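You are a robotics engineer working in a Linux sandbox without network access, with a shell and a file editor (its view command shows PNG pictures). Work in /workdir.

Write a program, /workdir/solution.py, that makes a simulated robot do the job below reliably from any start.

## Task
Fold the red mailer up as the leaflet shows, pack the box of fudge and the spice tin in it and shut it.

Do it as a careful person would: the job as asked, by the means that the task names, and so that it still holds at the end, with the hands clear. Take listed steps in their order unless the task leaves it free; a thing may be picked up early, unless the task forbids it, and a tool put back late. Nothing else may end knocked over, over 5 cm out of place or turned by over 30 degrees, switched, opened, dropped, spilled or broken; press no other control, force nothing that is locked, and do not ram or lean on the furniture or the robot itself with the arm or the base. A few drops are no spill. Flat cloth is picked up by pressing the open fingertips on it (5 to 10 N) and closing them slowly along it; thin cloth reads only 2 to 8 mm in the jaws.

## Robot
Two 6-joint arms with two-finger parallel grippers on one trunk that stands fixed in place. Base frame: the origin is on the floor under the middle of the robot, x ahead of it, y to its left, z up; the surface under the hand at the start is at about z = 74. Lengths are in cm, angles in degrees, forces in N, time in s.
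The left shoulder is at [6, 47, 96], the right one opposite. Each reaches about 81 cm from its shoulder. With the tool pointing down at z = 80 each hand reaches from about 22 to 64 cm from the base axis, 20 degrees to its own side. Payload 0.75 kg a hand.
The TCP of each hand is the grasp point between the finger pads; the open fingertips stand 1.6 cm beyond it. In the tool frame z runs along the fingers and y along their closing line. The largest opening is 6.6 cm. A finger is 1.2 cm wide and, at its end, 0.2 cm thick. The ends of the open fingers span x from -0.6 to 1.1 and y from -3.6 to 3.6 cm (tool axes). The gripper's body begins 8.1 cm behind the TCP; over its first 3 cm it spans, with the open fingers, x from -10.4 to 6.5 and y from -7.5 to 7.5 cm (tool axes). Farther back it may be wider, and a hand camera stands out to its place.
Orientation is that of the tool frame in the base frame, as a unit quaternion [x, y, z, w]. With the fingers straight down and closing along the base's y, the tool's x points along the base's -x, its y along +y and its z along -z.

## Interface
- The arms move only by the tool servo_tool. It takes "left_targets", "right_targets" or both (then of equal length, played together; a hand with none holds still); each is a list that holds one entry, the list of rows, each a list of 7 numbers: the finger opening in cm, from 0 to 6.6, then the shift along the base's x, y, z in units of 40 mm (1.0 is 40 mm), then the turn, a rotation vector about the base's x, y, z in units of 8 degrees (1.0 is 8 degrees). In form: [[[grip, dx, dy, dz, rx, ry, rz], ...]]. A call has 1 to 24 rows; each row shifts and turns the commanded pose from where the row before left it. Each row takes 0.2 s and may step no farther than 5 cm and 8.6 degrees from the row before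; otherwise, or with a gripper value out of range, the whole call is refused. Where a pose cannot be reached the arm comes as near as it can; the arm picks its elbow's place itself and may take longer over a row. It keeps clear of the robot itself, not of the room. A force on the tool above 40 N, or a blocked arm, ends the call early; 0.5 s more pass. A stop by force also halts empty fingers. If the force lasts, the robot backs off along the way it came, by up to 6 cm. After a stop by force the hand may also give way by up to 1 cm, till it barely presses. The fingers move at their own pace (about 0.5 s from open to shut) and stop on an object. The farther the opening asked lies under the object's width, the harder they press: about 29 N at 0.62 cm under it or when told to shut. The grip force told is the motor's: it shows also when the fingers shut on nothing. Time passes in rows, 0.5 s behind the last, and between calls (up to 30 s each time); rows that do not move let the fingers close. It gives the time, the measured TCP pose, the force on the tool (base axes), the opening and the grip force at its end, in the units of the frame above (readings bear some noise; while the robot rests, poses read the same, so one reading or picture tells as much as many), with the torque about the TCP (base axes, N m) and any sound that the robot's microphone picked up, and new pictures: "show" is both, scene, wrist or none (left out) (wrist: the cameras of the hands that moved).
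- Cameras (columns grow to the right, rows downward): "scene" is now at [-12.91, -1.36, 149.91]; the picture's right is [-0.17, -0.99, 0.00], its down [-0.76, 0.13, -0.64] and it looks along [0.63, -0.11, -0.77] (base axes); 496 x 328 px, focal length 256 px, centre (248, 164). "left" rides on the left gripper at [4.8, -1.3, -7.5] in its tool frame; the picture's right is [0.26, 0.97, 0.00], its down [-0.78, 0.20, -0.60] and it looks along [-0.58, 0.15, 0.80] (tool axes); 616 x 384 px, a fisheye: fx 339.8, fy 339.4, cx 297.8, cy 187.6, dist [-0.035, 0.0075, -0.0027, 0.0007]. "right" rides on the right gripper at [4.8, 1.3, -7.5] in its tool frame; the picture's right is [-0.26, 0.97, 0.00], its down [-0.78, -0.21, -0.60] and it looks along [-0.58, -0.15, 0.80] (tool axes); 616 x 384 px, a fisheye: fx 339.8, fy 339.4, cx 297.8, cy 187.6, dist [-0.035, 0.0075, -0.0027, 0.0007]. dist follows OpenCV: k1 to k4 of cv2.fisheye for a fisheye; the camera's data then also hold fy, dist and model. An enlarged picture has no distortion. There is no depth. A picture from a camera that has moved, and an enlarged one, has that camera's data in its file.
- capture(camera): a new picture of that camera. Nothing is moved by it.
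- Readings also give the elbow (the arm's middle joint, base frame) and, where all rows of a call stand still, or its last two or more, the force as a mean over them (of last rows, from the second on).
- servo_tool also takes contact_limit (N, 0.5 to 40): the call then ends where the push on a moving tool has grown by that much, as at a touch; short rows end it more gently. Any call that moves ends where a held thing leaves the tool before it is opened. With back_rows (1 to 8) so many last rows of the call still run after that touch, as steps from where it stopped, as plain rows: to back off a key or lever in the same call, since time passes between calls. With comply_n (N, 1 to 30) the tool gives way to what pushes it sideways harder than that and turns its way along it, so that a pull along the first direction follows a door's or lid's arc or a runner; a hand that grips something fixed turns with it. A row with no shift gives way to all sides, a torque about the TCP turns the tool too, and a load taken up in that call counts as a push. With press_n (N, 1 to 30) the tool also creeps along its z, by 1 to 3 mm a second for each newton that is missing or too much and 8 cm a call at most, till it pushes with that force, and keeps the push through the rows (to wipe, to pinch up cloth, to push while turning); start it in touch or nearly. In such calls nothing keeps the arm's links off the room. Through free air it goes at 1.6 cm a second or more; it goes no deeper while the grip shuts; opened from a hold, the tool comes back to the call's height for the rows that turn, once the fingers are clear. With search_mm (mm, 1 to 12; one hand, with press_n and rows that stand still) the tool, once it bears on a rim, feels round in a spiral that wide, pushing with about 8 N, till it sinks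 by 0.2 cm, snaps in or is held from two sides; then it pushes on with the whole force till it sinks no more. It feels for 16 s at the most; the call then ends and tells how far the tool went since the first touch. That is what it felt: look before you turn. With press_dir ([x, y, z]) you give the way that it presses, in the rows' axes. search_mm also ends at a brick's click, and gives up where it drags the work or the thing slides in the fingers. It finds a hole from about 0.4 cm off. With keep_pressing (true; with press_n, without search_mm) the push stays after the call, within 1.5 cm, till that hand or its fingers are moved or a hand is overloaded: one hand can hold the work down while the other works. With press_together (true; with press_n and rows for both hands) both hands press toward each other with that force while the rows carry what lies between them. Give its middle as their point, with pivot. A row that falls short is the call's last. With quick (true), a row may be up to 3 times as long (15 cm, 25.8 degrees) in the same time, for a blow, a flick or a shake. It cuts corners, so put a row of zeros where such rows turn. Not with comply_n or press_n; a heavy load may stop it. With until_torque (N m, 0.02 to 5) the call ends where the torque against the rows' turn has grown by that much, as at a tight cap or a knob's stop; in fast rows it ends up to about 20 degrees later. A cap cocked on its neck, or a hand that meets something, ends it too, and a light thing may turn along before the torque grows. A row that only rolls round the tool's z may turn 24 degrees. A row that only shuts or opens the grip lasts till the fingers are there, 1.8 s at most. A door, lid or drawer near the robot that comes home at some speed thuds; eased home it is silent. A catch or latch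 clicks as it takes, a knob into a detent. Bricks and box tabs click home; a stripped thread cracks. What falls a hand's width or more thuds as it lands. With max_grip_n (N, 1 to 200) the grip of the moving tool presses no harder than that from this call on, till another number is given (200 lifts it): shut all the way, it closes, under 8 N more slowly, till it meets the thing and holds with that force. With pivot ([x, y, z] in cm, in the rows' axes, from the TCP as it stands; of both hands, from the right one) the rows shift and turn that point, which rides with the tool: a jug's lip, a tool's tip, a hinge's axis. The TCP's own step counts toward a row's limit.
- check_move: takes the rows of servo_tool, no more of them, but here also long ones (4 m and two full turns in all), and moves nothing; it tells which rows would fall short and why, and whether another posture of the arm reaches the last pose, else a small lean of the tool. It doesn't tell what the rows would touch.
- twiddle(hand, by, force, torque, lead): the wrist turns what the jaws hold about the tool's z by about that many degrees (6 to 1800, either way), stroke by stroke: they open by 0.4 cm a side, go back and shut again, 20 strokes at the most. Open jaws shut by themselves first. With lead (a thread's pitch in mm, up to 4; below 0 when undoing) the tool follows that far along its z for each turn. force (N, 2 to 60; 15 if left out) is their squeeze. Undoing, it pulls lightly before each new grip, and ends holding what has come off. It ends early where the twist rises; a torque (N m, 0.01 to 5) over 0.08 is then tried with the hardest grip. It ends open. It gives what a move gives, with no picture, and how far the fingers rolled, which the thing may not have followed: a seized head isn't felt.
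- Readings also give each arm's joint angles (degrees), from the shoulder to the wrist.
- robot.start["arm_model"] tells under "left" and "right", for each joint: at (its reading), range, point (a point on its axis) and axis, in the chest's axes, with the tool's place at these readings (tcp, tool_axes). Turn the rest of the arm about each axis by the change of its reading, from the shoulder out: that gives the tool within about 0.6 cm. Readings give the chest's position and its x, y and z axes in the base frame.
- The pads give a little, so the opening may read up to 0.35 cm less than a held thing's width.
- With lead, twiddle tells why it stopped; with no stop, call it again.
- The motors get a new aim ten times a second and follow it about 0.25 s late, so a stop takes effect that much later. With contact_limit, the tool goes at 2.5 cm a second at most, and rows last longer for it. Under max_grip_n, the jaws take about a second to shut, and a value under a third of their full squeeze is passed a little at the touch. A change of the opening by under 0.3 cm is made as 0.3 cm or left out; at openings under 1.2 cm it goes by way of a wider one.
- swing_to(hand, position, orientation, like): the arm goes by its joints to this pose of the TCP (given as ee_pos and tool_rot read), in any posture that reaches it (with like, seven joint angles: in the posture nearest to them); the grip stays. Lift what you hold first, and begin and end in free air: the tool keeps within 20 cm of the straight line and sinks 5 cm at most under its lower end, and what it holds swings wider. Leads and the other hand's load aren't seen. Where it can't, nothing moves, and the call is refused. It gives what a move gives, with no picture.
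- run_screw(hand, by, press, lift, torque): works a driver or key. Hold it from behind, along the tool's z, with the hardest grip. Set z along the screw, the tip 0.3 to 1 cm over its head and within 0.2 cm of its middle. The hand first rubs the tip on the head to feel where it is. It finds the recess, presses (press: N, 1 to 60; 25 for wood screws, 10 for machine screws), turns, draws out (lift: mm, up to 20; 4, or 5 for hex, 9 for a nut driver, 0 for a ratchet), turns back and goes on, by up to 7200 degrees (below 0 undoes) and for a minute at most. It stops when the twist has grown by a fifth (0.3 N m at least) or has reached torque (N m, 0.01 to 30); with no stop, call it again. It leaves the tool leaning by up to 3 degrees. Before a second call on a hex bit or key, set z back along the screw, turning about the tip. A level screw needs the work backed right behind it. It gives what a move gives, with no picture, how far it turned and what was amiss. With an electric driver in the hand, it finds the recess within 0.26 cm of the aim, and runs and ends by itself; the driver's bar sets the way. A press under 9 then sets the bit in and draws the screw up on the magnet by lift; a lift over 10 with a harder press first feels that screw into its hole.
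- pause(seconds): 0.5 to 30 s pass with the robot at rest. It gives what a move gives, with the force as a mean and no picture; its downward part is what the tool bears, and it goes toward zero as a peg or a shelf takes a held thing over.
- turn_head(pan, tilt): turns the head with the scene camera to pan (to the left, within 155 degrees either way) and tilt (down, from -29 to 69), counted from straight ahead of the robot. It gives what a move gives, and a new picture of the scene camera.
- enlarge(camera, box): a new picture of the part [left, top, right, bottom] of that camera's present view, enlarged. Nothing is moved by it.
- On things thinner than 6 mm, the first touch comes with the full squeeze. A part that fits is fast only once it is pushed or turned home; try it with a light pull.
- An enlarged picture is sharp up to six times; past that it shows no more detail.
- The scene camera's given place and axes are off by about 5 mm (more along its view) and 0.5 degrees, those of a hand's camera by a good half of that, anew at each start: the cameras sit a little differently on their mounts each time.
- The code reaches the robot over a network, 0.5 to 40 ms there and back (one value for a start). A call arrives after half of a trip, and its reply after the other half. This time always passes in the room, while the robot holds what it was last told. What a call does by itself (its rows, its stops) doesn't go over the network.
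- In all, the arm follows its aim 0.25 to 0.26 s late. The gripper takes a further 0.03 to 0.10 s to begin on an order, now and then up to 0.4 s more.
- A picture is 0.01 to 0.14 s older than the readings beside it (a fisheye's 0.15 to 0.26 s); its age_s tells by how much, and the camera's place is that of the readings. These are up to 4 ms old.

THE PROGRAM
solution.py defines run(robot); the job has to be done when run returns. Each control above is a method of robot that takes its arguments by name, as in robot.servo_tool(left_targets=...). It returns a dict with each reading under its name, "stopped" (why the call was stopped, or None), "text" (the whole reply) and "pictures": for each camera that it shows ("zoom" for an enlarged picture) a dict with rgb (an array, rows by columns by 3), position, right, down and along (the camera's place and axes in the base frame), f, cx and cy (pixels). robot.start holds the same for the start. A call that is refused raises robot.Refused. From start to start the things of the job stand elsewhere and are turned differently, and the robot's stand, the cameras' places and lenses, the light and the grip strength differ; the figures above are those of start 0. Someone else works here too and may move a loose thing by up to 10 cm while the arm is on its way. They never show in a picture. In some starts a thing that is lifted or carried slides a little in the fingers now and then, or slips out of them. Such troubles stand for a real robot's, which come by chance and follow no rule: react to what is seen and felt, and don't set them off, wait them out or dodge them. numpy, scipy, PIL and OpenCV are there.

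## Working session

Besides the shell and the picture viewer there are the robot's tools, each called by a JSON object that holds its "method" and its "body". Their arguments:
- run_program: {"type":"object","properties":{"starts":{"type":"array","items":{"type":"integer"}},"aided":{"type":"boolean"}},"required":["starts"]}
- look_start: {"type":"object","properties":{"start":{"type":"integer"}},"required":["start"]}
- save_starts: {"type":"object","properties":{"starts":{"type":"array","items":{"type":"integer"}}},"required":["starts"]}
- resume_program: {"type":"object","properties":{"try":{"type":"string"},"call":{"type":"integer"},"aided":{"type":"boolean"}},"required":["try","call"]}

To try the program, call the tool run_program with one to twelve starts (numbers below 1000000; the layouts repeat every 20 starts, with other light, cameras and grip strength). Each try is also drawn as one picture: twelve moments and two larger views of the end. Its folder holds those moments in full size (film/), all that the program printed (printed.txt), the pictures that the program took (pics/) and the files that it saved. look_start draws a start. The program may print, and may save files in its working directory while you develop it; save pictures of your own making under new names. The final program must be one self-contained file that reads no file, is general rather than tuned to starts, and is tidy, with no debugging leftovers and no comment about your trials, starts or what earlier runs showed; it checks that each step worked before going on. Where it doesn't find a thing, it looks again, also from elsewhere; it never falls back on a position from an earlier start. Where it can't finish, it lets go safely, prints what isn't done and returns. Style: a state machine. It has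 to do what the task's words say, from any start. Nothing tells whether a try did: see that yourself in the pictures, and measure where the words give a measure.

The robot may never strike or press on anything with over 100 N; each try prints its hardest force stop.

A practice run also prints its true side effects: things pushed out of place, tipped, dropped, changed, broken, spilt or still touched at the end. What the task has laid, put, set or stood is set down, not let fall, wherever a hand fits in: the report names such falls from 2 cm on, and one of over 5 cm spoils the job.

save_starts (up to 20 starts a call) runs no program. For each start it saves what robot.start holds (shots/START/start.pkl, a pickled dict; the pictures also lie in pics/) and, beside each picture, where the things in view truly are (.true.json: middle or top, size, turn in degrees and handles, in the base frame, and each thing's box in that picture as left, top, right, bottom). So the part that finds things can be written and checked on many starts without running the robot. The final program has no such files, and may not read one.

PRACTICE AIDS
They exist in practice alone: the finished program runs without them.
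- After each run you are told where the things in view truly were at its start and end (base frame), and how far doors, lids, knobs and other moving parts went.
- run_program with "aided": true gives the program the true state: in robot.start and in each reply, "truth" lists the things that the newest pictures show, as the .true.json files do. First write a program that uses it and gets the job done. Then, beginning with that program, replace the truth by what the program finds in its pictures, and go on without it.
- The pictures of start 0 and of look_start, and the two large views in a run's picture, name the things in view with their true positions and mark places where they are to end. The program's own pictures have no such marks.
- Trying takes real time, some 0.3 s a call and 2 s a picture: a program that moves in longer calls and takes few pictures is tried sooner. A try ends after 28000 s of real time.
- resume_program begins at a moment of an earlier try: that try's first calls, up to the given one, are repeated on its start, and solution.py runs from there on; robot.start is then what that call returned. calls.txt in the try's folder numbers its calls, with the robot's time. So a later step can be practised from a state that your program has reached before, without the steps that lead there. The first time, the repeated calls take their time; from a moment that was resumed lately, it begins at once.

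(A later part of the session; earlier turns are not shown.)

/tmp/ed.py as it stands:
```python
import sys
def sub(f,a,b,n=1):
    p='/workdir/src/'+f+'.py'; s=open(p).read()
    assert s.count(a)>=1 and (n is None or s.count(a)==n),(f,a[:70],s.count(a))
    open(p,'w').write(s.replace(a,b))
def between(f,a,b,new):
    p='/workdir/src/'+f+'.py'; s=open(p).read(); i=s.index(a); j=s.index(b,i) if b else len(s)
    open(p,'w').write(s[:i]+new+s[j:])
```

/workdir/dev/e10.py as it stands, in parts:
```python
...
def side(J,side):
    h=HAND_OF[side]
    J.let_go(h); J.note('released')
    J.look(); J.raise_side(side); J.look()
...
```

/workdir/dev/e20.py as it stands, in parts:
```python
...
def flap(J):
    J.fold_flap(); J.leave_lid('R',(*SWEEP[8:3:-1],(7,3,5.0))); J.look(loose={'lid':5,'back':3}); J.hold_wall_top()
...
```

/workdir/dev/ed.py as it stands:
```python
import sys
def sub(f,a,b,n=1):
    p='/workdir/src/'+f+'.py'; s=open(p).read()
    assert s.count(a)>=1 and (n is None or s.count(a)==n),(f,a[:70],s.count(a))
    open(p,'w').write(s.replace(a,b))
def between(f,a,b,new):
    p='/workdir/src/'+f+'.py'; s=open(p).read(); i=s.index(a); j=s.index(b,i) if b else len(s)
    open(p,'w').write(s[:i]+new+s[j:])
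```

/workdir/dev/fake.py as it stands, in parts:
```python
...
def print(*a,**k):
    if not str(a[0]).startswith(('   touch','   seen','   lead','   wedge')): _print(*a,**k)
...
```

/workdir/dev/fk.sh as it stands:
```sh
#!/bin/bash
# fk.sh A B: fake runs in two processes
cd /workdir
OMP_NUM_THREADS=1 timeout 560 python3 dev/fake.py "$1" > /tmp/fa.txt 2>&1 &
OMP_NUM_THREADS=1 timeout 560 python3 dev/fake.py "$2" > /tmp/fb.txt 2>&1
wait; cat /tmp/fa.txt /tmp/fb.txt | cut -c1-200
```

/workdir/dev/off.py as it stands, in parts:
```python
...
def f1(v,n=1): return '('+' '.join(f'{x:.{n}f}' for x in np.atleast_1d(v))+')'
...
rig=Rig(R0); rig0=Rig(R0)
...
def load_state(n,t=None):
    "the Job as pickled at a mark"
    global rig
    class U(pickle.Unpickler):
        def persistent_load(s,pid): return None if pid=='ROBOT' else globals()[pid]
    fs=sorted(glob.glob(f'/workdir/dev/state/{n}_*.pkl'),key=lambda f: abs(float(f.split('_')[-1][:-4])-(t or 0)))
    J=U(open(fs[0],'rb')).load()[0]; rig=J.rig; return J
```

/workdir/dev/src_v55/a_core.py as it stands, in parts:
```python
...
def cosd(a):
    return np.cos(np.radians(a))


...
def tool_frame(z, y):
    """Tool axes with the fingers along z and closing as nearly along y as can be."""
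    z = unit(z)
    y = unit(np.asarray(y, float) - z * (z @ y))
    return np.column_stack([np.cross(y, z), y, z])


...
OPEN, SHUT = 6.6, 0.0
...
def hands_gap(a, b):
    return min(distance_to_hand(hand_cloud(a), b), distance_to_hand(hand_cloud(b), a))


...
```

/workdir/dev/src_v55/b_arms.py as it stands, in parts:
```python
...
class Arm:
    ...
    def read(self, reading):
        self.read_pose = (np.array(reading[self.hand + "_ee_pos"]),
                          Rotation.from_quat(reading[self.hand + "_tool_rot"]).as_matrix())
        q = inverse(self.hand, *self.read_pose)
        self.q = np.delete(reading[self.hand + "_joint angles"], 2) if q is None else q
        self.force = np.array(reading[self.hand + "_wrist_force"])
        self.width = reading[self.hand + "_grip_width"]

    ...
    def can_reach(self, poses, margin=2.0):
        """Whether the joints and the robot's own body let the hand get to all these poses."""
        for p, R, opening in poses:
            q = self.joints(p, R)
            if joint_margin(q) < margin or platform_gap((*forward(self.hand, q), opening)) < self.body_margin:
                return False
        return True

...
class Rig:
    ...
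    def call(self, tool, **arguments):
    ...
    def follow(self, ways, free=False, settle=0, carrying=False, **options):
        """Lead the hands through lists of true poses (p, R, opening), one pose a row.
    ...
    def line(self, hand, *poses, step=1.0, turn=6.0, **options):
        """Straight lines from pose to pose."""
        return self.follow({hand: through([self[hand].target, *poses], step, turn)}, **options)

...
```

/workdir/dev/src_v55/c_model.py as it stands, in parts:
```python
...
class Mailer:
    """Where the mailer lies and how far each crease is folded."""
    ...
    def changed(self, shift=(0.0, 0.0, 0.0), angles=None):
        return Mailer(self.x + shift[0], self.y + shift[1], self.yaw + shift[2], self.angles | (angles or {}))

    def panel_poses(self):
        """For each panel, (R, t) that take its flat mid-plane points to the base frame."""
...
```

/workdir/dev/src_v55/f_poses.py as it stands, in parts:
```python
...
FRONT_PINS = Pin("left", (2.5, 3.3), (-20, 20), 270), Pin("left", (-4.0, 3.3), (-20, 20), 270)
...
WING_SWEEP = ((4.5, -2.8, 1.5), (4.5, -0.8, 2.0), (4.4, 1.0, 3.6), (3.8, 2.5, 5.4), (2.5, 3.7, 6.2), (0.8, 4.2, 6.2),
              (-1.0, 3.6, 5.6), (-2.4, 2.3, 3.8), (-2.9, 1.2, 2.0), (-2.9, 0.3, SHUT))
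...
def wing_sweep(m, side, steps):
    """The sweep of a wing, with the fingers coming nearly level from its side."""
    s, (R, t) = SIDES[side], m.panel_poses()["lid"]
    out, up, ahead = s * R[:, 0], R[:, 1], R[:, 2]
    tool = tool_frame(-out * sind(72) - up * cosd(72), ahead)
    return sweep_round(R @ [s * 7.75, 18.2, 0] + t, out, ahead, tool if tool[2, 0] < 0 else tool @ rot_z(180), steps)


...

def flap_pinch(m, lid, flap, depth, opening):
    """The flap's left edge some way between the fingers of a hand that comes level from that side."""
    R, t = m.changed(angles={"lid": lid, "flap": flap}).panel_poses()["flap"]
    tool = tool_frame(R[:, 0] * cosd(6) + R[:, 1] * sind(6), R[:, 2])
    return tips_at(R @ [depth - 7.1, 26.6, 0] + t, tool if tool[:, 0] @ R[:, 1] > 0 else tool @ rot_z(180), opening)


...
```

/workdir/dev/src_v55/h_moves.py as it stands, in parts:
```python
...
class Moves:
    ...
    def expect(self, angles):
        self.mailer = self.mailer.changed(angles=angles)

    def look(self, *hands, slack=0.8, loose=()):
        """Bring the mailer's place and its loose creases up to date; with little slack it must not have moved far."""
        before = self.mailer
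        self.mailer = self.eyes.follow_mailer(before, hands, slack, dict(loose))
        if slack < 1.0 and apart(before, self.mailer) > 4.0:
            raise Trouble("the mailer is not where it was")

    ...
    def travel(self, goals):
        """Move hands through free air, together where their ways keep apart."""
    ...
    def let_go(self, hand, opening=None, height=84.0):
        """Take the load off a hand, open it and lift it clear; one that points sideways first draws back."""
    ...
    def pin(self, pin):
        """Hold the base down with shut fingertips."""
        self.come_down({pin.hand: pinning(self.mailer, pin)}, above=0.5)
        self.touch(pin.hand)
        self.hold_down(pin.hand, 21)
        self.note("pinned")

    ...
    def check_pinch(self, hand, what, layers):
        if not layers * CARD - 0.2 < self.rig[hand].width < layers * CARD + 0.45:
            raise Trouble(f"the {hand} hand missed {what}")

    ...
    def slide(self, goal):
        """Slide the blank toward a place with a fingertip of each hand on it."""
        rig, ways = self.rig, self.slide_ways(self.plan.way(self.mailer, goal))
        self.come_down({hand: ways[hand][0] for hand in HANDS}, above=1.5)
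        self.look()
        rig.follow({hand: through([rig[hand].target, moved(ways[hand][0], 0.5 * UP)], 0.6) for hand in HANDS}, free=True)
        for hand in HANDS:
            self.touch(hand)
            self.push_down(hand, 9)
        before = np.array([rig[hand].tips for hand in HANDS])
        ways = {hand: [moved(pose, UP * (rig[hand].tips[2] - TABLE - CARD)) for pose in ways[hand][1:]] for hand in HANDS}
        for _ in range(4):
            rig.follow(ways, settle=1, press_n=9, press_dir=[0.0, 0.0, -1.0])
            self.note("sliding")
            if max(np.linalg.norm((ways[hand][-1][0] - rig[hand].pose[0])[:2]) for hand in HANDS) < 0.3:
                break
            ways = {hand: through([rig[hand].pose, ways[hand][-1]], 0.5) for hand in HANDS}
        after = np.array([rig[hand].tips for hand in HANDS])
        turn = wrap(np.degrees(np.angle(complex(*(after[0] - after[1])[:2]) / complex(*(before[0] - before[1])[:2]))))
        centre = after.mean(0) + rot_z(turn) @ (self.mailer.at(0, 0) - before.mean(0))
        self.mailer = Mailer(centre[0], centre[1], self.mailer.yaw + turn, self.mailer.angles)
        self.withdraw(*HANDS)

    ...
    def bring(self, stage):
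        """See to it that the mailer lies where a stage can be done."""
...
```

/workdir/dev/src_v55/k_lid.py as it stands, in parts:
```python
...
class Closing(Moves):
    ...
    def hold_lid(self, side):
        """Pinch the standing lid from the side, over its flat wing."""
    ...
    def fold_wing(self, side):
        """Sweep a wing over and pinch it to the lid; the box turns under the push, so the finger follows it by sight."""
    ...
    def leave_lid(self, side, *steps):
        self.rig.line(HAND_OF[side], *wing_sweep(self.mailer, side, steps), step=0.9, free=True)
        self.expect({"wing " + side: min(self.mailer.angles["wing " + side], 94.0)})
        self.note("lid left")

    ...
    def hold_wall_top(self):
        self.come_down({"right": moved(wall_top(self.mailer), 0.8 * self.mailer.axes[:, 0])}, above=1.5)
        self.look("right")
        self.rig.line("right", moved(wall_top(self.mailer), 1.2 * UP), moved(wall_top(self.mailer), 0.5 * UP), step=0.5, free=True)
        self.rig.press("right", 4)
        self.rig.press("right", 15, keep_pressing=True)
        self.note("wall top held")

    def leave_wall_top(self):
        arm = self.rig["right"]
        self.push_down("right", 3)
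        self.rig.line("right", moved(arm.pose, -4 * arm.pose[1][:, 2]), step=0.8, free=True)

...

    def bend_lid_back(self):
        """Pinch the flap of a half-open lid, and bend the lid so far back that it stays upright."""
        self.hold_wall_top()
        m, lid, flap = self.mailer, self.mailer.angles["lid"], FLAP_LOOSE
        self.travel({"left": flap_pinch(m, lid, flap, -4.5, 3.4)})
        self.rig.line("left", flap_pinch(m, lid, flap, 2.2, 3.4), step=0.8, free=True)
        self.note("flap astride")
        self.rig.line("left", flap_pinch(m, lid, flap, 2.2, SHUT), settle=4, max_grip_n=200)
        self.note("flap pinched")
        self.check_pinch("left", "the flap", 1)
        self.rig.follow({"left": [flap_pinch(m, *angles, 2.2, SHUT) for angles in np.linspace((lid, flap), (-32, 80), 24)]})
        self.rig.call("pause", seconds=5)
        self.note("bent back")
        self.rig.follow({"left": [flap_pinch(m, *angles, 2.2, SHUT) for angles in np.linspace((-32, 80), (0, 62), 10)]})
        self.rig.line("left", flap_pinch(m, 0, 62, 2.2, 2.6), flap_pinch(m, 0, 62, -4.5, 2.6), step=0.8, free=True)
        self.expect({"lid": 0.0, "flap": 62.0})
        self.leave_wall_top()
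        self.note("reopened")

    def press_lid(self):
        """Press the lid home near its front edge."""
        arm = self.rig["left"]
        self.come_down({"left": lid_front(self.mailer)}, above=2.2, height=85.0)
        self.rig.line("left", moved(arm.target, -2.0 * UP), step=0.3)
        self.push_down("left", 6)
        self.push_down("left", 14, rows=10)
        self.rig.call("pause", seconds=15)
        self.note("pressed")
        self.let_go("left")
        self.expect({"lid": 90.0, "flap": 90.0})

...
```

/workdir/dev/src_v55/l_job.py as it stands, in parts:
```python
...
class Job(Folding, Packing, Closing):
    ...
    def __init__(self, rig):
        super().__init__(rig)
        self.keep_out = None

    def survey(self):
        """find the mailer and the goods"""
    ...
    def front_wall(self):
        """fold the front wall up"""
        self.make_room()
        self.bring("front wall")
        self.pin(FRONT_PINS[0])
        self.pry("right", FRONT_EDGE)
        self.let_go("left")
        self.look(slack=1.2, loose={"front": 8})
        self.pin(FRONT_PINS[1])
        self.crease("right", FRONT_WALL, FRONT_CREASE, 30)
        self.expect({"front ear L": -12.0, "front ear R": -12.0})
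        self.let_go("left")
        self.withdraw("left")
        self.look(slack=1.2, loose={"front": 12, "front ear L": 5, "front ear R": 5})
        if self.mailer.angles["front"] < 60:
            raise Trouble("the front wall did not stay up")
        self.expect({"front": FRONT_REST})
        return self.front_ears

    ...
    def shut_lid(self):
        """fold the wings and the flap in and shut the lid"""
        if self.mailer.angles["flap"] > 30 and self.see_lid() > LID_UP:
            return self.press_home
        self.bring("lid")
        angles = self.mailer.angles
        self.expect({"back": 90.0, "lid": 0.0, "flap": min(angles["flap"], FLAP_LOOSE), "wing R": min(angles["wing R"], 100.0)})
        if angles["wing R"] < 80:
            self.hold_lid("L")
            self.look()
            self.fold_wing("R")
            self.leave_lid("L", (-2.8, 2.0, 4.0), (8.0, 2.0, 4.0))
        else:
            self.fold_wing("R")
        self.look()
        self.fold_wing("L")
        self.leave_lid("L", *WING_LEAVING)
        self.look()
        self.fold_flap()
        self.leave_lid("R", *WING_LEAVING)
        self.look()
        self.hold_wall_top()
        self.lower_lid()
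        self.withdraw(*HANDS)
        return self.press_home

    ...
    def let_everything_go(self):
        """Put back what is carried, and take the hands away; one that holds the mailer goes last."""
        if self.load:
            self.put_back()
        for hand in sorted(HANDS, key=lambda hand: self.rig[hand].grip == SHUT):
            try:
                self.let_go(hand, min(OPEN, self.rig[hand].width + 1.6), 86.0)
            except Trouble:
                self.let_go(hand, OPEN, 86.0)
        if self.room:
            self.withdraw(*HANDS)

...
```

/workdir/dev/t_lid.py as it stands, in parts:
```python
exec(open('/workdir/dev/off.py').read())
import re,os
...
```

```bash
cd /workdir; cat > /tmp/e.py <<'E'
exec(open('/workdir/dev/ed.py').read())
sub('l_job','''        self.keep_out = None
''','''        self.keep_out = None
        self.felt_height = 0.0
''')
sub('l_job','''        self.pin(FRONT_PINS[1])
''','''        self.pin(FRONT_PINS[1])
        self.felt_height = self.rig["left"].base[2]
''')
between('l_job','''        self.bring("lid")''','''        self.look()
        self.fold_wing("L")''','''        self.bring("lid")
        # The flap needs the left hand's height to a few millimetres; a touch on flat card tells it better than later looks do.
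        self.rig["left"].base[2] = self.felt_height
        self.expect({"back": 90.0, "lid": 0.0})
        if self.mailer.angles["wing L"] < 45:
            self.hold_lid("L")
            self.look()
            self.fold_wing("R")
            self.leave_lid("L", (-2.8, 2.0, 4.0), (8.0, 2.0, 4.0))
        else:
            self.hold_flap()
            self.look()
            self.fold_wing("R")
            self.leave_flap()
''')
between('k_lid','    def bend_lid_back(self):','    def press_lid','''    def hold_flap(self):
        """Pinch the flap from the left side."""
        self.travel({"left": flap_pinch(self.mailer, -4.5, 3.4)})
        self.rig.line("left", flap_pinch(self.mailer, 2.2, 3.4), step=0.8, free=True)
        self.rig.line("left", flap_pinch(self.mailer, 2.2, SHUT), settle=4, max_grip_n=200)
        self.note("flap pinched")
        self.check_pinch("left", "the flap", 1)

    def leave_flap(self):
        self.rig.line("left", flap_pinch(self.mailer, 2.2, 2.6), flap_pinch(self.mailer, -4.5, 2.6), step=0.8, free=True)

    def swing_lid(self, lid, flap):
        """Move the lid by its pinched flap."""
        m = self.mailer
        way = np.linspace((m.angles["lid"], m.angles["flap"]), (lid, flap), 20)
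        self.rig.follow({"left": [flap_pinch(m.changed(angles={"lid": a, "flap": b}), 2.2, SHUT) for a, b in way]})
        self.expect({"lid": lid, "flap": flap})

    def bend_lid_back(self):
        """Bend a half-open lid so far back that it stays upright."""
        self.hold_wall_top()
        self.hold_flap()
        self.swing_lid(-32.0, 80.0)
        self.rig.call("pause", seconds=5)
        self.note("bent back")
        self.swing_lid(0.0, 62.0)
        self.leave_flap()
        self.leave_wall_top()
        self.note("reopened")

''')
sub('f_poses','''def flap_pinch(m, lid, flap, depth, opening):''','''def flap_pinch(m, depth, opening):''')
sub('f_poses','''    R, t = m.changed(angles={"lid": lid, "flap": flap}).panel_poses()["flap"]
    tool = tool_frame(R[:, 0] * cosd(6)''','''    R, t = m.panel_poses()["flap"]
    tool = tool_frame(R[:, 0] * cosd(6)''')
sub('l_job','''            try:
                self.let_go(hand, min(OPEN, self.rig[hand].width + 1.6), 86.0)''','''            astride_lid = hand == "left" and self.mailer and self.mailer.angles["flap"] > 30
            try:
                self.let_go(hand, min(OPEN, self.rig[hand].width + 1.6), 93.0 if astride_lid else 86.0)''')
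E
python3 /tmp/e.py; grep -n "flap_pinch" src/*.py dev/*.py | cut -c1-120; sed -n '/def shut_lid/,/def let_every/p' src/l_job.py; grep -n -A8 "def expect\|def check_pinch" src/h_moves.py
```

```text
src/f_poses.py:192:def flap_pinch(m, depth, opening):
src/k_lid.py:101:        self.travel({"left": flap_pinch(self.mailer, -4.5, 3.4)})
src/k_lid.py:102:        self.rig.line("left", flap_pinch(self.mailer, 2.2, 3.4), step=0.8, free=True)
src/k_lid.py:103:        self.rig.line("left", flap_pinch(self.mailer, 2.2, SHUT), settle=4, max_grip_n=200)
src/k_lid.py:108:        self.rig.line("left", flap_pinch(self.mailer, 2.2, 2.6), flap_pinch(self.mailer, -4.5, 2.6), st
src/k_lid.py:114:        self.rig.follow({"left": [flap_pinch(m.changed(angles={"lid": a, "flap": b}), 2.2, SHUT) for a,
dev/t_flap.py:3:def flap_pinch(m,lid,flap,depth,opening,swing,cam,tilt=0):
dev/t_flap.py:16:            pose=flap_pinch(m,lid,flap,d,2.6,swing,cam); q=rig['left'].joints(*pose[:2])
    def shut_lid(self):
        """fold the wings and the flap in and shut the lid"""
        if self.mailer.angles["flap"] > 30 and self.see_lid() > LID_UP:
            return self.press_home
        self.bring("lid")
        # The flap needs the left hand's height to a few millimetres; a touch on flat card tells it better than later looks do.
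        self.rig["left"].base[2] = self.felt_height
        self.expect({"back": 90.0, "lid": 0.0})
        if self.mailer.angles["wing L"] < 45:
            self.hold_lid("L")
            self.look()
            self.fold_wing("R")
            self.leave_lid("L", (-2.8, 2.0, 4.0), (8.0, 2.0, 4.0))
        else:
            self.hold_flap()
            self.look()
            self.fold_wing("R")
            self.leave_flap()
        self.look()
        self.fold_wing("L")
        self.leave_lid("L", *WING_LEAVING)
        self.look()
        self.fold_flap()
        self.leave_lid("R", *WING_LEAVING)
        self.look()
        self.hold_wall_top()
        self.lower_lid()
        self.withdraw(*HANDS)
        return self.press_home

    def press_home(self):
        """press the lid home"""
        if self.see_lid() < FLAP_IN:
            return self.open_lid
        self.press_lid()
        self.withdraw(*HANDS)
        if self.see_lid() < 84:
            raise Trouble("the lid did not stay down")
        return None

    def open_lid(self):
        """tuck in the flap, which stayed outside"""
        if LID_UP < self.see_lid() < FLAP_IN:
            self.bend_lid_back()
            self.withdraw(*HANDS)
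        return self.shut_lid

    def let_everything_go(self):
16:    def expect(self, angles):
17-        self.mailer = self.mailer.changed(angles=angles)
18-
19-    def look(self, *hands, slack=0.8, loose=()):
20-        """Bring the mailer's place and its loose creases up to date; with little slack it must not have moved far."""
21-        before = self.mailer
22-        self.mailer = self.eyes.follow_mailer(before, hands, slack, dict(loose))
23-        if slack < 1.0 and apart(before, self.mailer) > 4.0:
24-            raise Trouble("the mailer is not where it was")
--
169:    def check_pinch(self, hand, what, layers):
170-        if not layers * CARD - 0.2 < self.rig[hand].width < layers * CARD + 0.45:
171-            raise Trouble(f"the {hand} hand missed {what}")
172-
173-    def carry(self, hands, stage):
174-        """Slide the mailer to a stage's place with the hands that pinch it."""
175-        m, goal = self.mailer, self.plan.places[stage]
176-        if apart(m, goal) < 0.6:
177-            return
```

```bash
cd /workdir; cat > /tmp/e.py <<'E'
exec(open('/workdir/dev/ed.py').read())
sub('l_job','''        self.expect({"back": 90.0, "lid": 0.0})
''','''        self.expect({"back": 90.0, "lid": 0.0, **{name: min(self.mailer.angles[name], 100.0) for name in ("wing L", "wing R")}})
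''')
E
python3 /tmp/e.py; cat > /tmp/t.py <<'E'
exec(open('/workdir/dev/off.py').read())
J=load_state(191,978)
for place in ((35,8,-95),(37,12,-100),(34,6,-103),(39,11,-98),(36,15,-100),(33,9,-108)):
    o=[]
    for lid,flap in ((0,0),(0,65),(37,65),(54,65),(-32,80)):
        m=Mailer(*place,J.mailer.angles).changed(angles={'lid':lid,'flap':flap})
        o.append(J.rig['left'].can_reach([flap_pinch(m,d,3.4) for d in (-4.5,2.2)]))
    m=m.changed(angles={'lid':0,'flap':65})
    print(place,o,f1(min(hands_gap(flap_pinch(m,2.2,0),p) for p in wing_sweep(m,'R',WING_SWEEP))))
E
python3 /tmp/t.py; sed -i 's/^    s.seen=getattr.*/    s.seen=getattr(s,"seen",0)+1; a=(37 if n%2 else 54) if s.seen<3 else 2 if s.seen==3 else 90/; s/s.expect({.lid.:float(a)}); return a/s.expect({"lid":float(a),"flap":65.0}); return a/' dev/fake.py; dev/fk.sh "range(0,3)" "range(13,16)" | grep -v -e "^   shift" -e "^   carry" -e "on table"
```

```text
(35, 8, -95) [True, True, True, True, True] (10.5)
(37, 12, -100) [True, True, True, True, True] (10.5)
(34, 6, -103) [True, True, True, True, True] (10.5)
(39, 11, -98) [True, True, True, True, True] (10.5)
(36, 15, -100) [True, True, True, True, True] (10.5)
(33, 9, -108) [True, True, True, True, True] (10.5)
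== layout 0 (36.5 13.0 -60.0)
The mailer is folded, packed and shut.
   t 996 calls 434 pics 76 slides 1 cpu 20
== layout 1 (23.5 22.0 -88.0)
The mailer is folded, packed and shut.
   t 1080 calls 483 pics 78 slides 2 cpu 24
== layout 2 (42.0 14.0 -65.0)
   transferred t 627 gap 9 plat 9 room 9 joint 17 {'r:spice tin': -0.1} (36.0 6.0 -85.0)
The mailer is folded, packed and shut.
   t 1043 calls 468 pics 76 slides 1 cpu 19
== layout 13 (31.5 8.5 -51.0)
   sliding t 23 gap 9 plat 9 room -1.0 joint 8  (31.5 8.5 -51.0)
The mailer is folded, packed and shut.
   t 983 calls 433 pics 76 slides 1 cpu 21
== layout 14 (24.0 4.5 -88.0)
The mailer is folded, packed and shut.
   t 1057 calls 463 pics 78 slides 2 cpu 26
== layout 15 (27.5 22.5 -89.0)
The mailer is folded, packed and shut.
   t 1037 calls 458 pics 76 slides 1 cpu 23
```

```bash
cd /workdir; cp -r src dev/src_v56; python3 dev/final.py; wc solution.py; grep -n -e "note(" -e "# dev" -e "f1(" -e "truth" -e "open(" -e "pickle" solution.py | head; grep -n "print(" solution.py; grep -n "^ *#" solution.py | grep -v -e "# ---" | cut -c1-190; head -30 solution.py
```

```text
unused global _
final built 2752 lines
  2752  16201 135947 solution.py
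1036:def footprint(outlines):
1061:        view, below = top_view(camera), footprint(blank.corners())
1062:        own = grown(below, 1.0) | grown(footprint([item.corners for item in items]), 2.5)
1544:        return footprint(outlines)
2240:        card = Distances(footprint(self.mailer.corners()))
2283:        card = Distances(footprint(self.mailer.corners()))
2658:                self.shift(item, Distances(grown(footprint([corners for m in places for corners in m.corners()]), 6.0)))
2734:            print(f"Trouble while letting go: {trouble}.")
2741:                print(f"Not done: {state.__doc__}, and all that follows.")
2746:                print(f"Trouble at '{state.__doc__}': {trouble}.")
2748:        print("The mailer is folded, packed and shut.")
12:# Geometry (cm and degrees throughout)
107:# Arm kinematics
165:# The shape of a hand, for keeping clear
227:# Moving the soft arms precisely
485:# The mailer: panels of the blank in its own axes (u across, v toward the lid)
625:# Cameras and calibration against the flat blank
854:# Finding the blank, the free table and the things to pack
1168:# Hand poses on the mailer m; level vectors and spots are in its own axes
1380:# Choosing where on the table each stage of the job is done
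1548:# Getting the hands to the mailer, holding it and moving it about
1806:# Folding the walls
2023:# Picking the goods up and setting them down
2348:# Shutting the lid
2493:# The job as a state machine
2672:        # The flap needs the left hand's height to a few millimetres; a touch on flat card tells it better than later looks do.
import re
from collections import Counter, namedtuple
from contextlib import contextmanager
from functools import lru_cache

import cv2
import numpy as np
from scipy.spatial.distance import cdist
from scipy.spatial.transform import Rotation

# --------------------------------------------------------------------------
# Geometry (cm and degrees throughout)
# --------------------------------------------------------------------------
TABLE = 74.0
UP = np.array([0.0, 0.0, 1.0])
HANDS = ("left", "right")


class Trouble(Exception):
    """A step did not go as planned."""


def unit(v):
    v = np.asarray(v, float)
    return v / np.linalg.norm(v)


def sind(a):
    return np.sin(np.radians(a))
```

{"method": "run_program", "body": {"starts": [1000,1001,1002,1003,1004,1005,1006,1007,1008,1009,1010,1011]}}

```text
start 1000: the program ran to its end; ended at 1102 s after 656 calls; force stops 1, the hardest at 48 N; side effects: none; picture: runs/061_start1000/film.png
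truly, at the start (base frame, cm): red mailer middle [37.1, 13.8, 74.1], turned -60.0 degrees; box of fudge middle [46.4, -17.6, 74.9], turned 20.0 degrees; red mailer inside top [37.4, 14.0, 74.3], turned -60.0 degrees; spice tin middle [61.3, -19.2, 74.9], turned -130.0 degrees; red mailer back wall middle [44.6, 18.1, 74.1], turned to -0.0 degrees (shut 90.0, open 0.0); red mailer left outer wall middle [31.1, 24.3, 74.1], turned to -0.0 degrees (shut 90.0, open 0.0); red mailer left back ear middle [39.0, 27.4, 74.1], turned to 0.0 degrees (shut 90.0, open 0.0); red mailer front wall middle [29.6, 9.5, 74.1], turned to 0.0 degrees (shut 90.0, open 0.0); red mailer left wall top middle [29.3, 27.4, 74.1], turned to 0.0 degrees (shut 90.0, open 0.0); red mailer left front ear middle [24.3, 19.0, 74.1], turned to -0.0 degrees (shut 90.0, open 0.0); red mailer lid middle [51.9, 22.3, 74.1], turned to -0.0 degrees (shut 90.0, open 0.0); red mailer right outer wall middle [43.1, 3.3, 74.1], turned to -0.0 degrees (shut 90.0, open 0.0); red mailer right back ear middle [49.9, 8.5, 74.1], turned to 0.0 degrees (shut 90.0, open 0.0); red mailer left inner wall middle [27.5, 30.4, 74.1], turned to 0.0 degrees (shut 90.0, open 0.0); red mailer left lid wing middle [46.9, 31.0, 74.1], turned to 0.0 degrees (shut 90.0, open 0.0); red mailer right front ear middle [35.1, 0.1, 74.1], turned to -0.0 degrees (shut 90.0, open 0.0)
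truly, at the end (base frame, cm): red mailer middle [34.9, 9.5, 74.1], turned -99.0 degrees; box of fudge middle [35.7, 13.0, 75.2], turned -9.0 degrees; red mailer left wall top middle [36.3, 17.9, 80.7], turned to 82.5 degrees (shut 90.0, open 0.0); red mailer left outer wall middle [36.3, 18.3, 77.4], turned to 89.6 degrees (shut 90.0, open 0.0); red mailer left lid wing middle [36.3, 17.0, 78.0], turned to 91.3 degrees (shut 90.0, open 0.0); red mailer left inner wall middle [36.2, 17.6, 77.5], turned to 96.8 degrees (shut 90.0, open 0.0); red mailer lid middle [34.9, 9.5, 80.4], turned to 91.5 degrees (shut 90.0, open 0.0); red mailer right wall top middle [33.5, 1.1, 80.7], turned to 80.3 degrees (shut 90.0, open 0.0); red mailer front wall middle [29.5, 10.4, 77.4], turned to 89.3 degrees (shut 90.0, open 0.0); red mailer tuck flap middle [29.8, 10.3, 77.3], turned to 88.1 degrees (shut 90.0, open 0.0); red mailer right outer wall middle [33.5, 0.8, 77.4], turned to 89.7 degrees (shut 90.0, open 0.0); red mailer right back ear middle [36.5, 0.6, 77.2], turned to 89.5 degrees (shut 90.0, open 0.0); red mailer right inner wall middle [33.6, 1.5, 77.6], turned to 99.0 degrees (shut 90.0, open 0.0); red mailer right front ear middle [30.5, 1.6, 77.3], turned to 89.5 degrees (shut 90.0, open 0.0); red mailer right lid wing middle [33.9, 2.4, 78.1], turned to 103.3 degrees (shut 90.0, open 0.0); red mailer back wall middle [40.2, 8.7, 77.4], turned to 91.0 degrees (shut 90.0, open 0.0)
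truly, parts that move: red mailer back wall turns from 90 (shut) to 0 (open) degrees: -0 at the start, -0 to 91.2 on the way, 91 at the end; red mailer left outer wall turns from 90 (shut) to 0 (open) degrees: -0 at the start, -0 to 90.4 on the way, 89.6 at the end; red mailer left back ear turns from 90 (shut) to 0 (open) degrees: 0 at the start, 0 to 166.2 on the way, 89.5 at the end; red mailer front wall turns from 90 (shut) to 0 (open) degrees: 0 at the start, 0 to 147 on the way, 89.3 at the end; red mailer left wall top turns from 90 (shut) to 0 (open) degrees: 0 at the start, -0.8 to 98.7 on the way, 82.5 at the end; red mailer left front ear turns from 90 (shut) to 0 (open) degrees: -0 at the start, -27.9 to 172 on the way, 89.5 at the end; red mailer lid turns from 90 (shut) to 0 (open) degrees: -0 at the start, -2 to 91.5 on the way, 91.5 at the end; red mailer right outer wall turns from 90 (shut) to 0 (open) degrees: -0 at the start, -0 to 90.4 on the way, 89.7 at the end
The mailer is folded, packed and shut.

start 1001: the program ran to its end; ended at 1278 s after 753 calls; force stops 0; side effects: none; picture: runs/061_start1001/film.png
truly, at the start (base frame, cm): red mailer middle [23.4, 22.7, 74.1], turned -88.0 degrees; box of fudge middle [49.4, -10.3, 74.9], turned 63.0 degrees; red mailer inside top [23.8, 22.7, 74.3], turned -88.0 degrees; spice tin middle [46.8, 4.1, 74.9], turned -146.0 degrees; red mailer left lid wing middle [40.2, 33.3, 74.1], turned to 0.0 degrees (shut 90.0, open 0.0); red mailer left back ear middle [31.6, 33.8, 74.1], turned to 0.0 degrees (shut 90.0, open 0.0); red mailer lid middle [40.5, 23.2, 74.1], turned to -0.0 degrees (shut 90.0, open 0.0); red mailer back wall middle [32.0, 22.9, 74.1], turned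 to -0.0 degrees (shut 90.0, open 0.0); red mailer left outer wall middle [23.0, 34.8, 74.1], turned to -0.0 degrees (shut 90.0, open 0.0); red mailer left wall top middle [22.9, 38.4, 74.1], turned to 0.0 degrees (shut 90.0, open 0.0); red mailer tuck flap middle [48.6, 23.4, 74.1], turned to -0.0 degrees (shut 90.0, open 0.0); red mailer left inner wall middle [22.8, 41.9, 74.1], turned to 0.0 degrees (shut 90.0, open 0.0); red mailer right inner wall middle [23.9, 3.5, 74.1], turned to 0.0 degrees (shut 90.0, open 0.0); red mailer right lid wing middle [40.8, 13.1, 74.1], turned to 0.0 degrees (shut 90.0, open 0.0); red mailer right wall top middle [23.8, 7.0, 74.1], turned to 0.0 degrees (shut 90.0, open 0.0); red mailer right back ear middle [32.2, 12.1, 74.1], turned to 0.0 degrees (shut 90.0, open 0.0)
truly, at the end (base frame, cm): red mailer middle [36.7, 8.8, 74.1], turned -95.0 degrees; box of fudge middle [37.2, 12.7, 75.2], turned -6.0 degrees; red mailer inside top [37.1, 8.8, 74.3], turned -95.0 degrees; spice tin middle [36.8, 6.8, 75.2], turned 178.0 degrees; red mailer left wall top middle [37.4, 17.3, 80.7], turned to 82.3 degrees (shut 90.0, open 0.0); red mailer left outer wall middle [37.4, 17.6, 77.4], turned to 89.6 degrees (shut 90.0, open 0.0); red mailer left lid wing middle [37.4, 16.4, 78.0], turned to 91.0 degrees (shut 90.0, open 0.0); red mailer left inner wall middle [37.3, 16.9, 77.5], turned to 97.0 degrees (shut 90.0, open 0.0); red mailer left back ear middle [40.3, 17.1, 77.2], turned to 89.5 degrees (shut 90.0, open 0.0); red mailer right wall top middle [36.0, 0.3, 80.7], turned to 80.6 degrees (shut 90.0, open 0.0); red mailer lid middle [36.7, 8.8, 80.4], turned to 91.5 degrees (shut 90.0, open 0.0); red mailer front wall middle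 [31.3, 9.3, 77.4], turned to 89.3 degrees (shut 90.0, open 0.0); red mailer tuck flap middle [31.6, 9.2, 77.3], turned to 88.1 degrees (shut 90.0, open 0.0); red mailer right outer wall middle [36.0, 0.0, 77.4], turned to 89.6 degrees (shut 90.0, open 0.0); red mailer right front ear middle [32.9, 0.6, 77.3], turned to 89.5 degrees (shut 90.0, open 0.0); red mailer right inner wall middle [36.0, 0.7, 77.6], turned to 98.7 degrees (shut 90.0, open 0.0)
truly, parts that move: red mailer left lid wing turns from 90 (shut) to 0 (open) degrees: 0 at the start, -1.2 to 172 on the way, 91 at the end; red mailer left back ear turns from 90 (shut) to 0 (open) degrees: 0 at the start, 0 to 166.5 on the way, 89.5 at the end; red mailer lid turns from 90 (shut) to 0 (open) degrees: -0 at the start, -0.3 to 91.5 on the way, 91.5 at the end; red mailer back wall turns from 90 (shut) to 0 (open) degrees: -0 at the start, -0 to 91.2 on the way, 91.1 at the end; red mailer left outer wall turns from 90 (shut) to 0 (open) degrees: -0 at the start, -0 to 90.5 on the way, 89.6 at the end; red mailer left wall top turns from 90 (shut) to 0 (open) degrees: 0 at the start, -0.5 to 97.1 on the way, 82.3 at the end; red mailer tuck flap turns from 90 (shut) to 0 (open) degrees: -0 at the start, -0 to 112.8 on the way, 88.1 at the end; red mailer left inner wall turns from 90 (shut) to 0 (open) degrees: 0 at the start, 0 to 99.6 on the way, 97 at the end
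Trouble at 'set the goods aside': the spice tin is not where it was.
The mailer is folded, packed and shut.

start 1002: the program ran to its end; ended at 1160 s after 693 calls; force stops 0; side effects: none; picture: runs/061_start1002/film.png
truly, at the start (base frame, cm): red mailer middle [42.0, 14.8, 74.1], turned -66.0 degrees; box of fudge middle [36.7, -13.7, 74.9], turned 39.0 degrees; red mailer inside top [42.4, 14.9, 74.3], turned -66.0 degrees; spice tin middle [66.1, -13.9, 74.9], turned 101.0 degrees; red mailer front wall middle [34.2, 11.2, 74.1], turned to 0.0 degrees (shut 90.0, open 0.0); red mailer left front ear middle [29.8, 21.2, 74.1], turned to -0.0 degrees (shut 90.0, open 0.0); red mailer left outer wall middle [37.1, 25.8, 74.1], turned to -0.0 degrees (shut 90.0, open 0.0); red mailer right front ear middle [38.8, 1.4, 74.1], turned to -0.0 degrees (shut 90.0, open 0.0); red mailer left wall top middle [35.6, 29.1, 74.1], turned to 0.0 degrees (shut 90.0, open 0.0); red mailer back wall middle [49.9, 18.4, 74.1], turned to -0.0 degrees (shut 90.0, open 0.0); red mailer right outer wall middle [47.0, 3.8, 74.1], turned to -0.0 degrees (shut 90.0, open 0.0); red mailer left inner wall middle [34.1, 32.3, 74.1], turned to 0.0 degrees (shut 90.0, open 0.0); red mailer left back ear middle [45.3, 28.2, 74.1], turned to 0.0 degrees (shut 90.0, open 0.0); red mailer right wall top middle [48.5, 0.5, 74.1], turned to 0.0 degrees (shut 90.0, open 0.0); red mailer right back ear middle [54.3, 8.4, 74.1], turned to 0.0 degrees (shut 90.0, open 0.0); red mailer right inner wall middle [50.0, -2.7, 74.1], turned to 0.0 degrees (shut 90.0, open 0.0)
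truly, at the end (base frame, cm): red mailer middle [35.5, 6.8, 74.1], turned -101.0 degrees; box of fudge middle [36.5, 10.6, 75.2], turned -11.0 degrees; red mailer left wall top middle [37.1, 15.2, 80.7], turned to 81.2 degrees (shut 90.0, open 0.0); red mailer right wall top middle [33.9, -1.5, 80.7], turned to 80.6 degrees (shut 90.0, open 0.0); red mailer left outer wall middle [37.2, 15.5, 77.4], turned to 89.6 degrees (shut 90.0, open 0.0); red mailer left inner wall middle [37.1, 14.8, 77.6], turned to 98.1 degrees (shut 90.0, open 0.0); red mailer left lid wing middle [37.1, 14.3, 78.0], turned to 90.8 degrees (shut 90.0, open 0.0); red mailer left back ear middle [40.0, 14.6, 77.2], turned to 89.5 degrees (shut 90.0, open 0.0); red mailer right outer wall middle [33.8, -1.8, 77.4], turned to 89.6 degrees (shut 90.0, open 0.0); red mailer right back ear middle [36.8, -2.1, 77.2], turned to 89.5 degrees (shut 90.0, open 0.0); red mailer right inner wall middle [34.0, -1.1, 77.6], turned to 98.7 degrees (shut 90.0, open 0.0); red mailer right front ear middle [30.9, -0.9, 77.3], turned to 89.5 degrees (shut 90.0, open 0.0); red mailer right lid wing middle [34.3, -0.2, 78.1], turned to 103.3 degrees (shut 90.0, open 0.0); red mailer lid middle [35.6, 6.8, 80.4], turned to 91.5 degrees (shut 90.0, open 0.0); red mailer front wall middle [30.2, 7.9, 77.4], turned to 89.3 degrees (shut 90.0, open 0.0); red mailer tuck flap middle [30.5, 7.8, 77.3], turned to 88.1 degrees (shut 90.0, open 0.0)
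truly, parts that move: red mailer front wall turns from 90 (shut) to 0 (open) degrees: 0 at the start, 0 to 144.9 on the way, 89.3 at the end; red mailer left front ear turns from 90 (shut) to 0 (open) degrees: -0 at the start, -23.4 to 172 on the way, 89.5 at the end; red mailer left outer wall turns from 90 (shut) to 0 (open) degrees: -0 at the start, -0 to 90.4 on the way, 89.6 at the end; red mailer right front ear turns from 90 (shut) to 0 (open) degrees: -0 at the start, -23.4 to 172 on the way, 89.5 at the end; red mailer left wall top turns from 90 (shut) to 0 (open) degrees: 0 at the start, -1 to 93.8 on the way, 81.2 at the end; red mailer back wall turns from 90 (shut) to 0 (open) degrees: -0 at the start, -0 to 91.2 on the way, 91.1 at the end; red mailer right outer wall turns from 90 (shut) to 0 (open) degrees: -0 at the start, -0.1 to 90.5 on the way, 89.6 at the end; red mailer left inner wall turns from 90 (shut) to 0 (open) degrees: 0 at the start, 0 to 109.1 on the way, 98.1 at the end
Trouble at 'pack the fudge and the tin': the box of fudge is not where it was.
The mailer is folded, packed and shut.

start 1003: the program ran to its end; ended at 1151 s after 683 calls; force stops 0; side effects: none; picture: runs/061_start1003/film.png
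truly, at the start (base frame, cm): red mailer middle [40.9, 19.2, 74.1], turned -68.0 degrees; box of fudge middle [36.0, -2.6, 74.9], turned 10.0 degrees; red mailer inside top [41.2, 19.4, 74.3], turned -68.0 degrees; spice tin middle [60.9, -5.5, 74.9], turned -155.0 degrees; red mailer left back ear middle [44.6, 32.5, 74.1], turned to 0.0 degrees (shut 90.0, open 0.0); red mailer left outer wall middle [36.3, 30.4, 74.1], turned to -0.0 degrees (shut 90.0, open 0.0); red mailer left wall top middle [34.9, 33.8, 74.1], turned to 0.0 degrees (shut 90.0, open 0.0); red mailer left inner wall middle [33.6, 37.0, 74.1], turned to 0.0 degrees (shut 90.0, open 0.0); red mailer back wall middle [48.9, 22.5, 74.1], turned to -0.0 degrees (shut 90.0, open 0.0); red mailer left lid wing middle [52.9, 35.1, 74.1], turned to 0.0 degrees (shut 90.0, open 0.0); red mailer left front ear middle [28.9, 26.1, 74.1], turned to -0.0 degrees (shut 90.0, open 0.0); red mailer lid middle [56.7, 25.7, 74.1], turned to -0.0 degrees (shut 90.0, open 0.0); red mailer front wall middle [32.9, 16.0, 74.1], turned to 0.0 degrees (shut 90.0, open 0.0); red mailer right back ear middle [52.9, 12.4, 74.1], turned to 0.0 degrees (shut 90.0, open 0.0); red mailer right outer wall middle [45.4, 8.0, 74.1], turned to -0.0 degrees (shut 90.0, open 0.0); red mailer tuck flap middle [64.2, 28.8, 74.1], turned to -0.0 degrees (shut 90.0, open 0.0)
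truly, at the end (base frame, cm): red mailer middle [36.5, 13.5, 74.1], turned -92.0 degrees; box of fudge middle [36.8, 17.4, 75.2], turned -2.0 degrees; red mailer inside top [36.9, 13.5, 74.3], turned -92.0 degrees; spice tin middle [36.0, 11.8, 75.2], turned -149.0 degrees; red mailer left wall top middle [36.7, 22.0, 80.7], turned to 81.4 degrees (shut 90.0, open 0.0); red mailer left outer wall middle [36.7, 22.4, 77.4], turned to 89.6 degrees (shut 90.0, open 0.0); red mailer left lid wing middle [36.8, 21.1, 78.0], turned to 91.8 degrees (shut 90.0, open 0.0); red mailer left inner wall middle [36.7, 21.7, 77.6], turned to 97.9 degrees (shut 90.0, open 0.0); red mailer left back ear middle [39.7, 21.9, 77.2], turned to 89.5 degrees (shut 90.0, open 0.0); red mailer lid middle [36.5, 13.5, 80.4], turned to 91.5 degrees (shut 90.0, open 0.0); red mailer front wall middle [31.0, 13.7, 77.4], turned to 89.3 degrees (shut 90.0, open 0.0); red mailer tuck flap middle [31.3, 13.7, 77.3], turned to 88.1 degrees (shut 90.0, open 0.0); red mailer back wall middle [41.8, 13.4, 77.4], turned to 91.1 degrees (shut 90.0, open 0.0); red mailer right wall top middle [36.2, 5.0, 80.7], turned to 80.4 degrees (shut 90.0, open 0.0); red mailer right lid wing middle [36.4, 6.4, 78.1], turned to 103.3 degrees (shut 90.0, open 0.0); red mailer right inner wall middle [36.2, 5.4, 77.6], turned to 98.9 degrees (shut 90.0, open 0.0)
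truly, parts that move: red mailer left back ear turns from 90 (shut) to 0 (open) degrees: 0 at the start, 0 to 166.4 on the way, 89.5 at the end; red mailer left outer wall turns from 90 (shut) to 0 (open) degrees: -0 at the start, -0 to 90.4 on the way, 89.6 at the end; red mailer left wall top turns from 90 (shut) to 0 (open) degrees: 0 at the start, -1.1 to 94.5 on the way, 81.4 at the end; red mailer left inner wall turns from 90 (shut) to 0 (open) degrees: 0 at the start, 0 to 109.7 on the way, 97.9 at the end; red mailer back wall turns from 90 (shut) to 0 (open) degrees: -0 at the start, -0 to 91.2 on the way, 91.1 at the end; red mailer left lid wing turns from 90 (shut) to 0 (open) degrees: 0 at the start, 0 to 172 on the way, 91.8 at the end; red mailer left front ear turns from 90 (shut) to 0 (open) degrees: -0 at the start, -27 to 172 on the way, 89.5 at the end; red mailer lid turns from 90 (shut) to 0 (open) degrees: -0 at the start, -2 to 91.5 on the way, 91.5 at the end
Trouble at 'pack the fudge and the tin': the spice tin is not where it was.
The mailer is folded, packed and shut.

start 1004: the program ran to its end; ended at 1236 s after 742 calls; force stops 1, the hardest at 40 N; side effects: none; picture: runs/061_start1004/film.png
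truly, at the start (base frame, cm): red mailer middle [24.3, 5.7, 74.1], turned -100.0 degrees; box of fudge middle [46.7, -13.1, 74.9], turned 52.0 degrees; red mailer inside top [24.6, 5.6, 74.3], turned -100.0 degrees; spice tin middle [35.0, -18.5, 74.9], turned -111.0 degrees; red mailer left back ear middle [34.5, 14.9, 74.1], turned to 0.0 degrees (shut 90.0, open 0.0); red mailer back wall middle [32.8, 4.1, 74.1], turned to -0.0 degrees (shut 90.0, open 0.0); red mailer right lid wing middle [39.4, -7.3, 74.1], turned to 0.0 degrees (shut 90.0, open 0.0); red mailer left lid wing middle [42.9, 12.6, 74.1], turned to 0.0 degrees (shut 90.0, open 0.0); red mailer left outer wall middle [26.4, 17.6, 74.1], turned to -0.0 degrees (shut 90.0, open 0.0); red mailer left wall top middle [27.0, 21.1, 74.1], turned to 0.0 degrees (shut 90.0, open 0.0); red mailer lid middle [41.1, 2.6, 74.1], turned to -0.0 degrees (shut 90.0, open 0.0); red mailer left inner wall middle [27.6, 24.6, 74.1], turned to 0.0 degrees (shut 90.0, open 0.0); red mailer right back ear middle [30.7, -6.5, 74.1], turned to 0.0 degrees (shut 90.0, open 0.0); red mailer left front ear middle [17.8, 17.9, 74.1], turned to -0.0 degrees (shut 90.0, open 0.0); red mailer front wall middle [15.8, 7.2, 74.1], turned to -0.0 degrees (shut 90.0, open 0.0); red mailer tuck flap middle [49.1, 1.2, 74.1], turned to -0.0 degrees (shut 90.0, open 0.0)
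truly, at the end (base frame, cm): red mailer middle [36.2, 8.2, 74.1], turned -102.0 degrees; box of fudge middle [37.2, 11.9, 75.2], turned -13.0 degrees; red mailer left wall top middle [38.0, 16.5, 80.7], turned to 83.9 degrees (shut 90.0, open 0.0); red mailer left outer wall middle [38.1, 16.9, 77.4], turned to 89.6 degrees (shut 90.0, open 0.0); red mailer left lid wing middle [38.0, 15.7, 78.0], turned to 90.6 degrees (shut 90.0, open 0.0); red mailer left inner wall middle [37.9, 16.2, 77.5], turned to 95.4 degrees (shut 90.0, open 0.0); red mailer left back ear middle [40.9, 15.9, 77.2], turned to 89.5 degrees (shut 90.0, open 0.0); red mailer right wall top middle [34.3, -0.1, 80.7], turned to 80.3 degrees (shut 90.0, open 0.0); red mailer lid middle [36.2, 8.2, 80.4], turned to 91.5 degrees (shut 90.0, open 0.0); red mailer front wall middle [30.9, 9.4, 77.4], turned to 89.3 degrees (shut 90.0, open 0.0); red mailer tuck flap middle [31.2, 9.3, 77.3], turned to 88.1 degrees (shut 90.0, open 0.0); red mailer right outer wall middle [34.3, -0.4, 77.4], turned to 89.7 degrees (shut 90.0, open 0.0); red mailer right back ear middle [37.2, -0.7, 77.2], turned to 89.5 degrees (shut 90.0, open 0.0); red mailer right inner wall middle [34.4, 0.3, 77.6], turned to 99.0 degrees (shut 90.0, open 0.0); red mailer right front ear middle [31.4, 0.6, 77.3], turned to 89.5 degrees (shut 90.0, open 0.0); red mailer right lid wing middle [34.8, 1.2, 78.1], turned to 103.2 degrees (shut 90.0, open 0.0)
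truly, parts that move: red mailer left back ear turns from 90 (shut) to 0 (open) degrees: 0 at the start, 0 to 164.7 on the way, 89.5 at the end; red mailer back wall turns from 90 (shut) to 0 (open) degrees: -0 at the start, -0 to 91.2 on the way, 91 at the end; red mailer right lid wing turns from 90 (shut) to 0 (open) degrees: 0 at the start, 0 to 172 on the way, 103.2 at the end; red mailer left lid wing turns from 90 (shut) to 0 (open) degrees: 0 at the start, 0 to 172 on the way, 90.6 at the end; red mailer left outer wall turns from 90 (shut) to 0 (open) degrees: -0 at the start, -0.1 to 90.4 on the way, 89.6 at the end; red mailer left wall top turns from 90 (shut) to 0 (open) degrees: 0 at the start, -1.3 to 97.5 on the way, 83.9 at the end; red mailer lid turns from 90 (shut) to 0 (open) degrees: -0 at the start, -0 to 91.5 on the way, 91.5 at the end; red mailer left inner wall turns from 90 (shut) to 0 (open) degrees: 0 at the start, 0 to 99.3 on the way, 95.4 at the end
The mailer is folded, packed and shut.

start 1005: the program ran to its end; ended at 1196 s after 704 calls; force stops 0; side effects: none; picture: runs/061_start1005/film.png
truly, at the start (base frame, cm): red mailer middle [30.0, 9.6, 74.1], turned -55.0 degrees; box of fudge middle [42.2, -18.6, 74.9], turned -20.0 degrees; red mailer inside top [30.3, 9.9, 74.3], turned -55.0 degrees; spice tin middle [54.0, -5.1, 74.9], turned -6.0 degrees; red mailer right front ear middle [29.3, -4.2, 74.1], turned to -0.0 degrees (shut 90.0, open 0.0); red mailer right inner wall middle [41.1, -6.0, 74.1], turned to 0.0 degrees (shut 90.0, open 0.0); red mailer right wall top middle [39.1, -3.2, 74.1], turned to 0.0 degrees (shut 90.0, open 0.0); red mailer right outer wall middle [37.0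, -0.2, 74.1], turned to -0.0 degrees (shut 90.0, open 0.0); red mailer back wall middle [37.1, 14.7, 74.1], turned to -0.0 degrees (shut 90.0, open 0.0); red mailer lid middle [44.0, 19.6, 74.1], turned to -0.0 degrees (shut 90.0, open 0.0); red mailer left back ear middle [30.6, 23.4, 74.1], turned to 0.0 degrees (shut 90.0, open 0.0); red mailer left lid wing middle [38.1, 27.8, 74.1], turned to 0.0 degrees (shut 90.0, open 0.0); red mailer left outer wall middle [23.0, 19.5, 74.1], turned to -0.0 degrees (shut 90.0, open 0.0); red mailer tuck flap middle [50.6, 24.3, 74.1], turned to -0.0 degrees (shut 90.0, open 0.0); red mailer right back ear middle [43.2, 5.7, 74.1], turned to 0.0 degrees (shut 90.0, open 0.0); red mailer front wall middle [23.0, 4.7, 74.1], turned to 0.0 degrees (shut 90.0, open 0.0)
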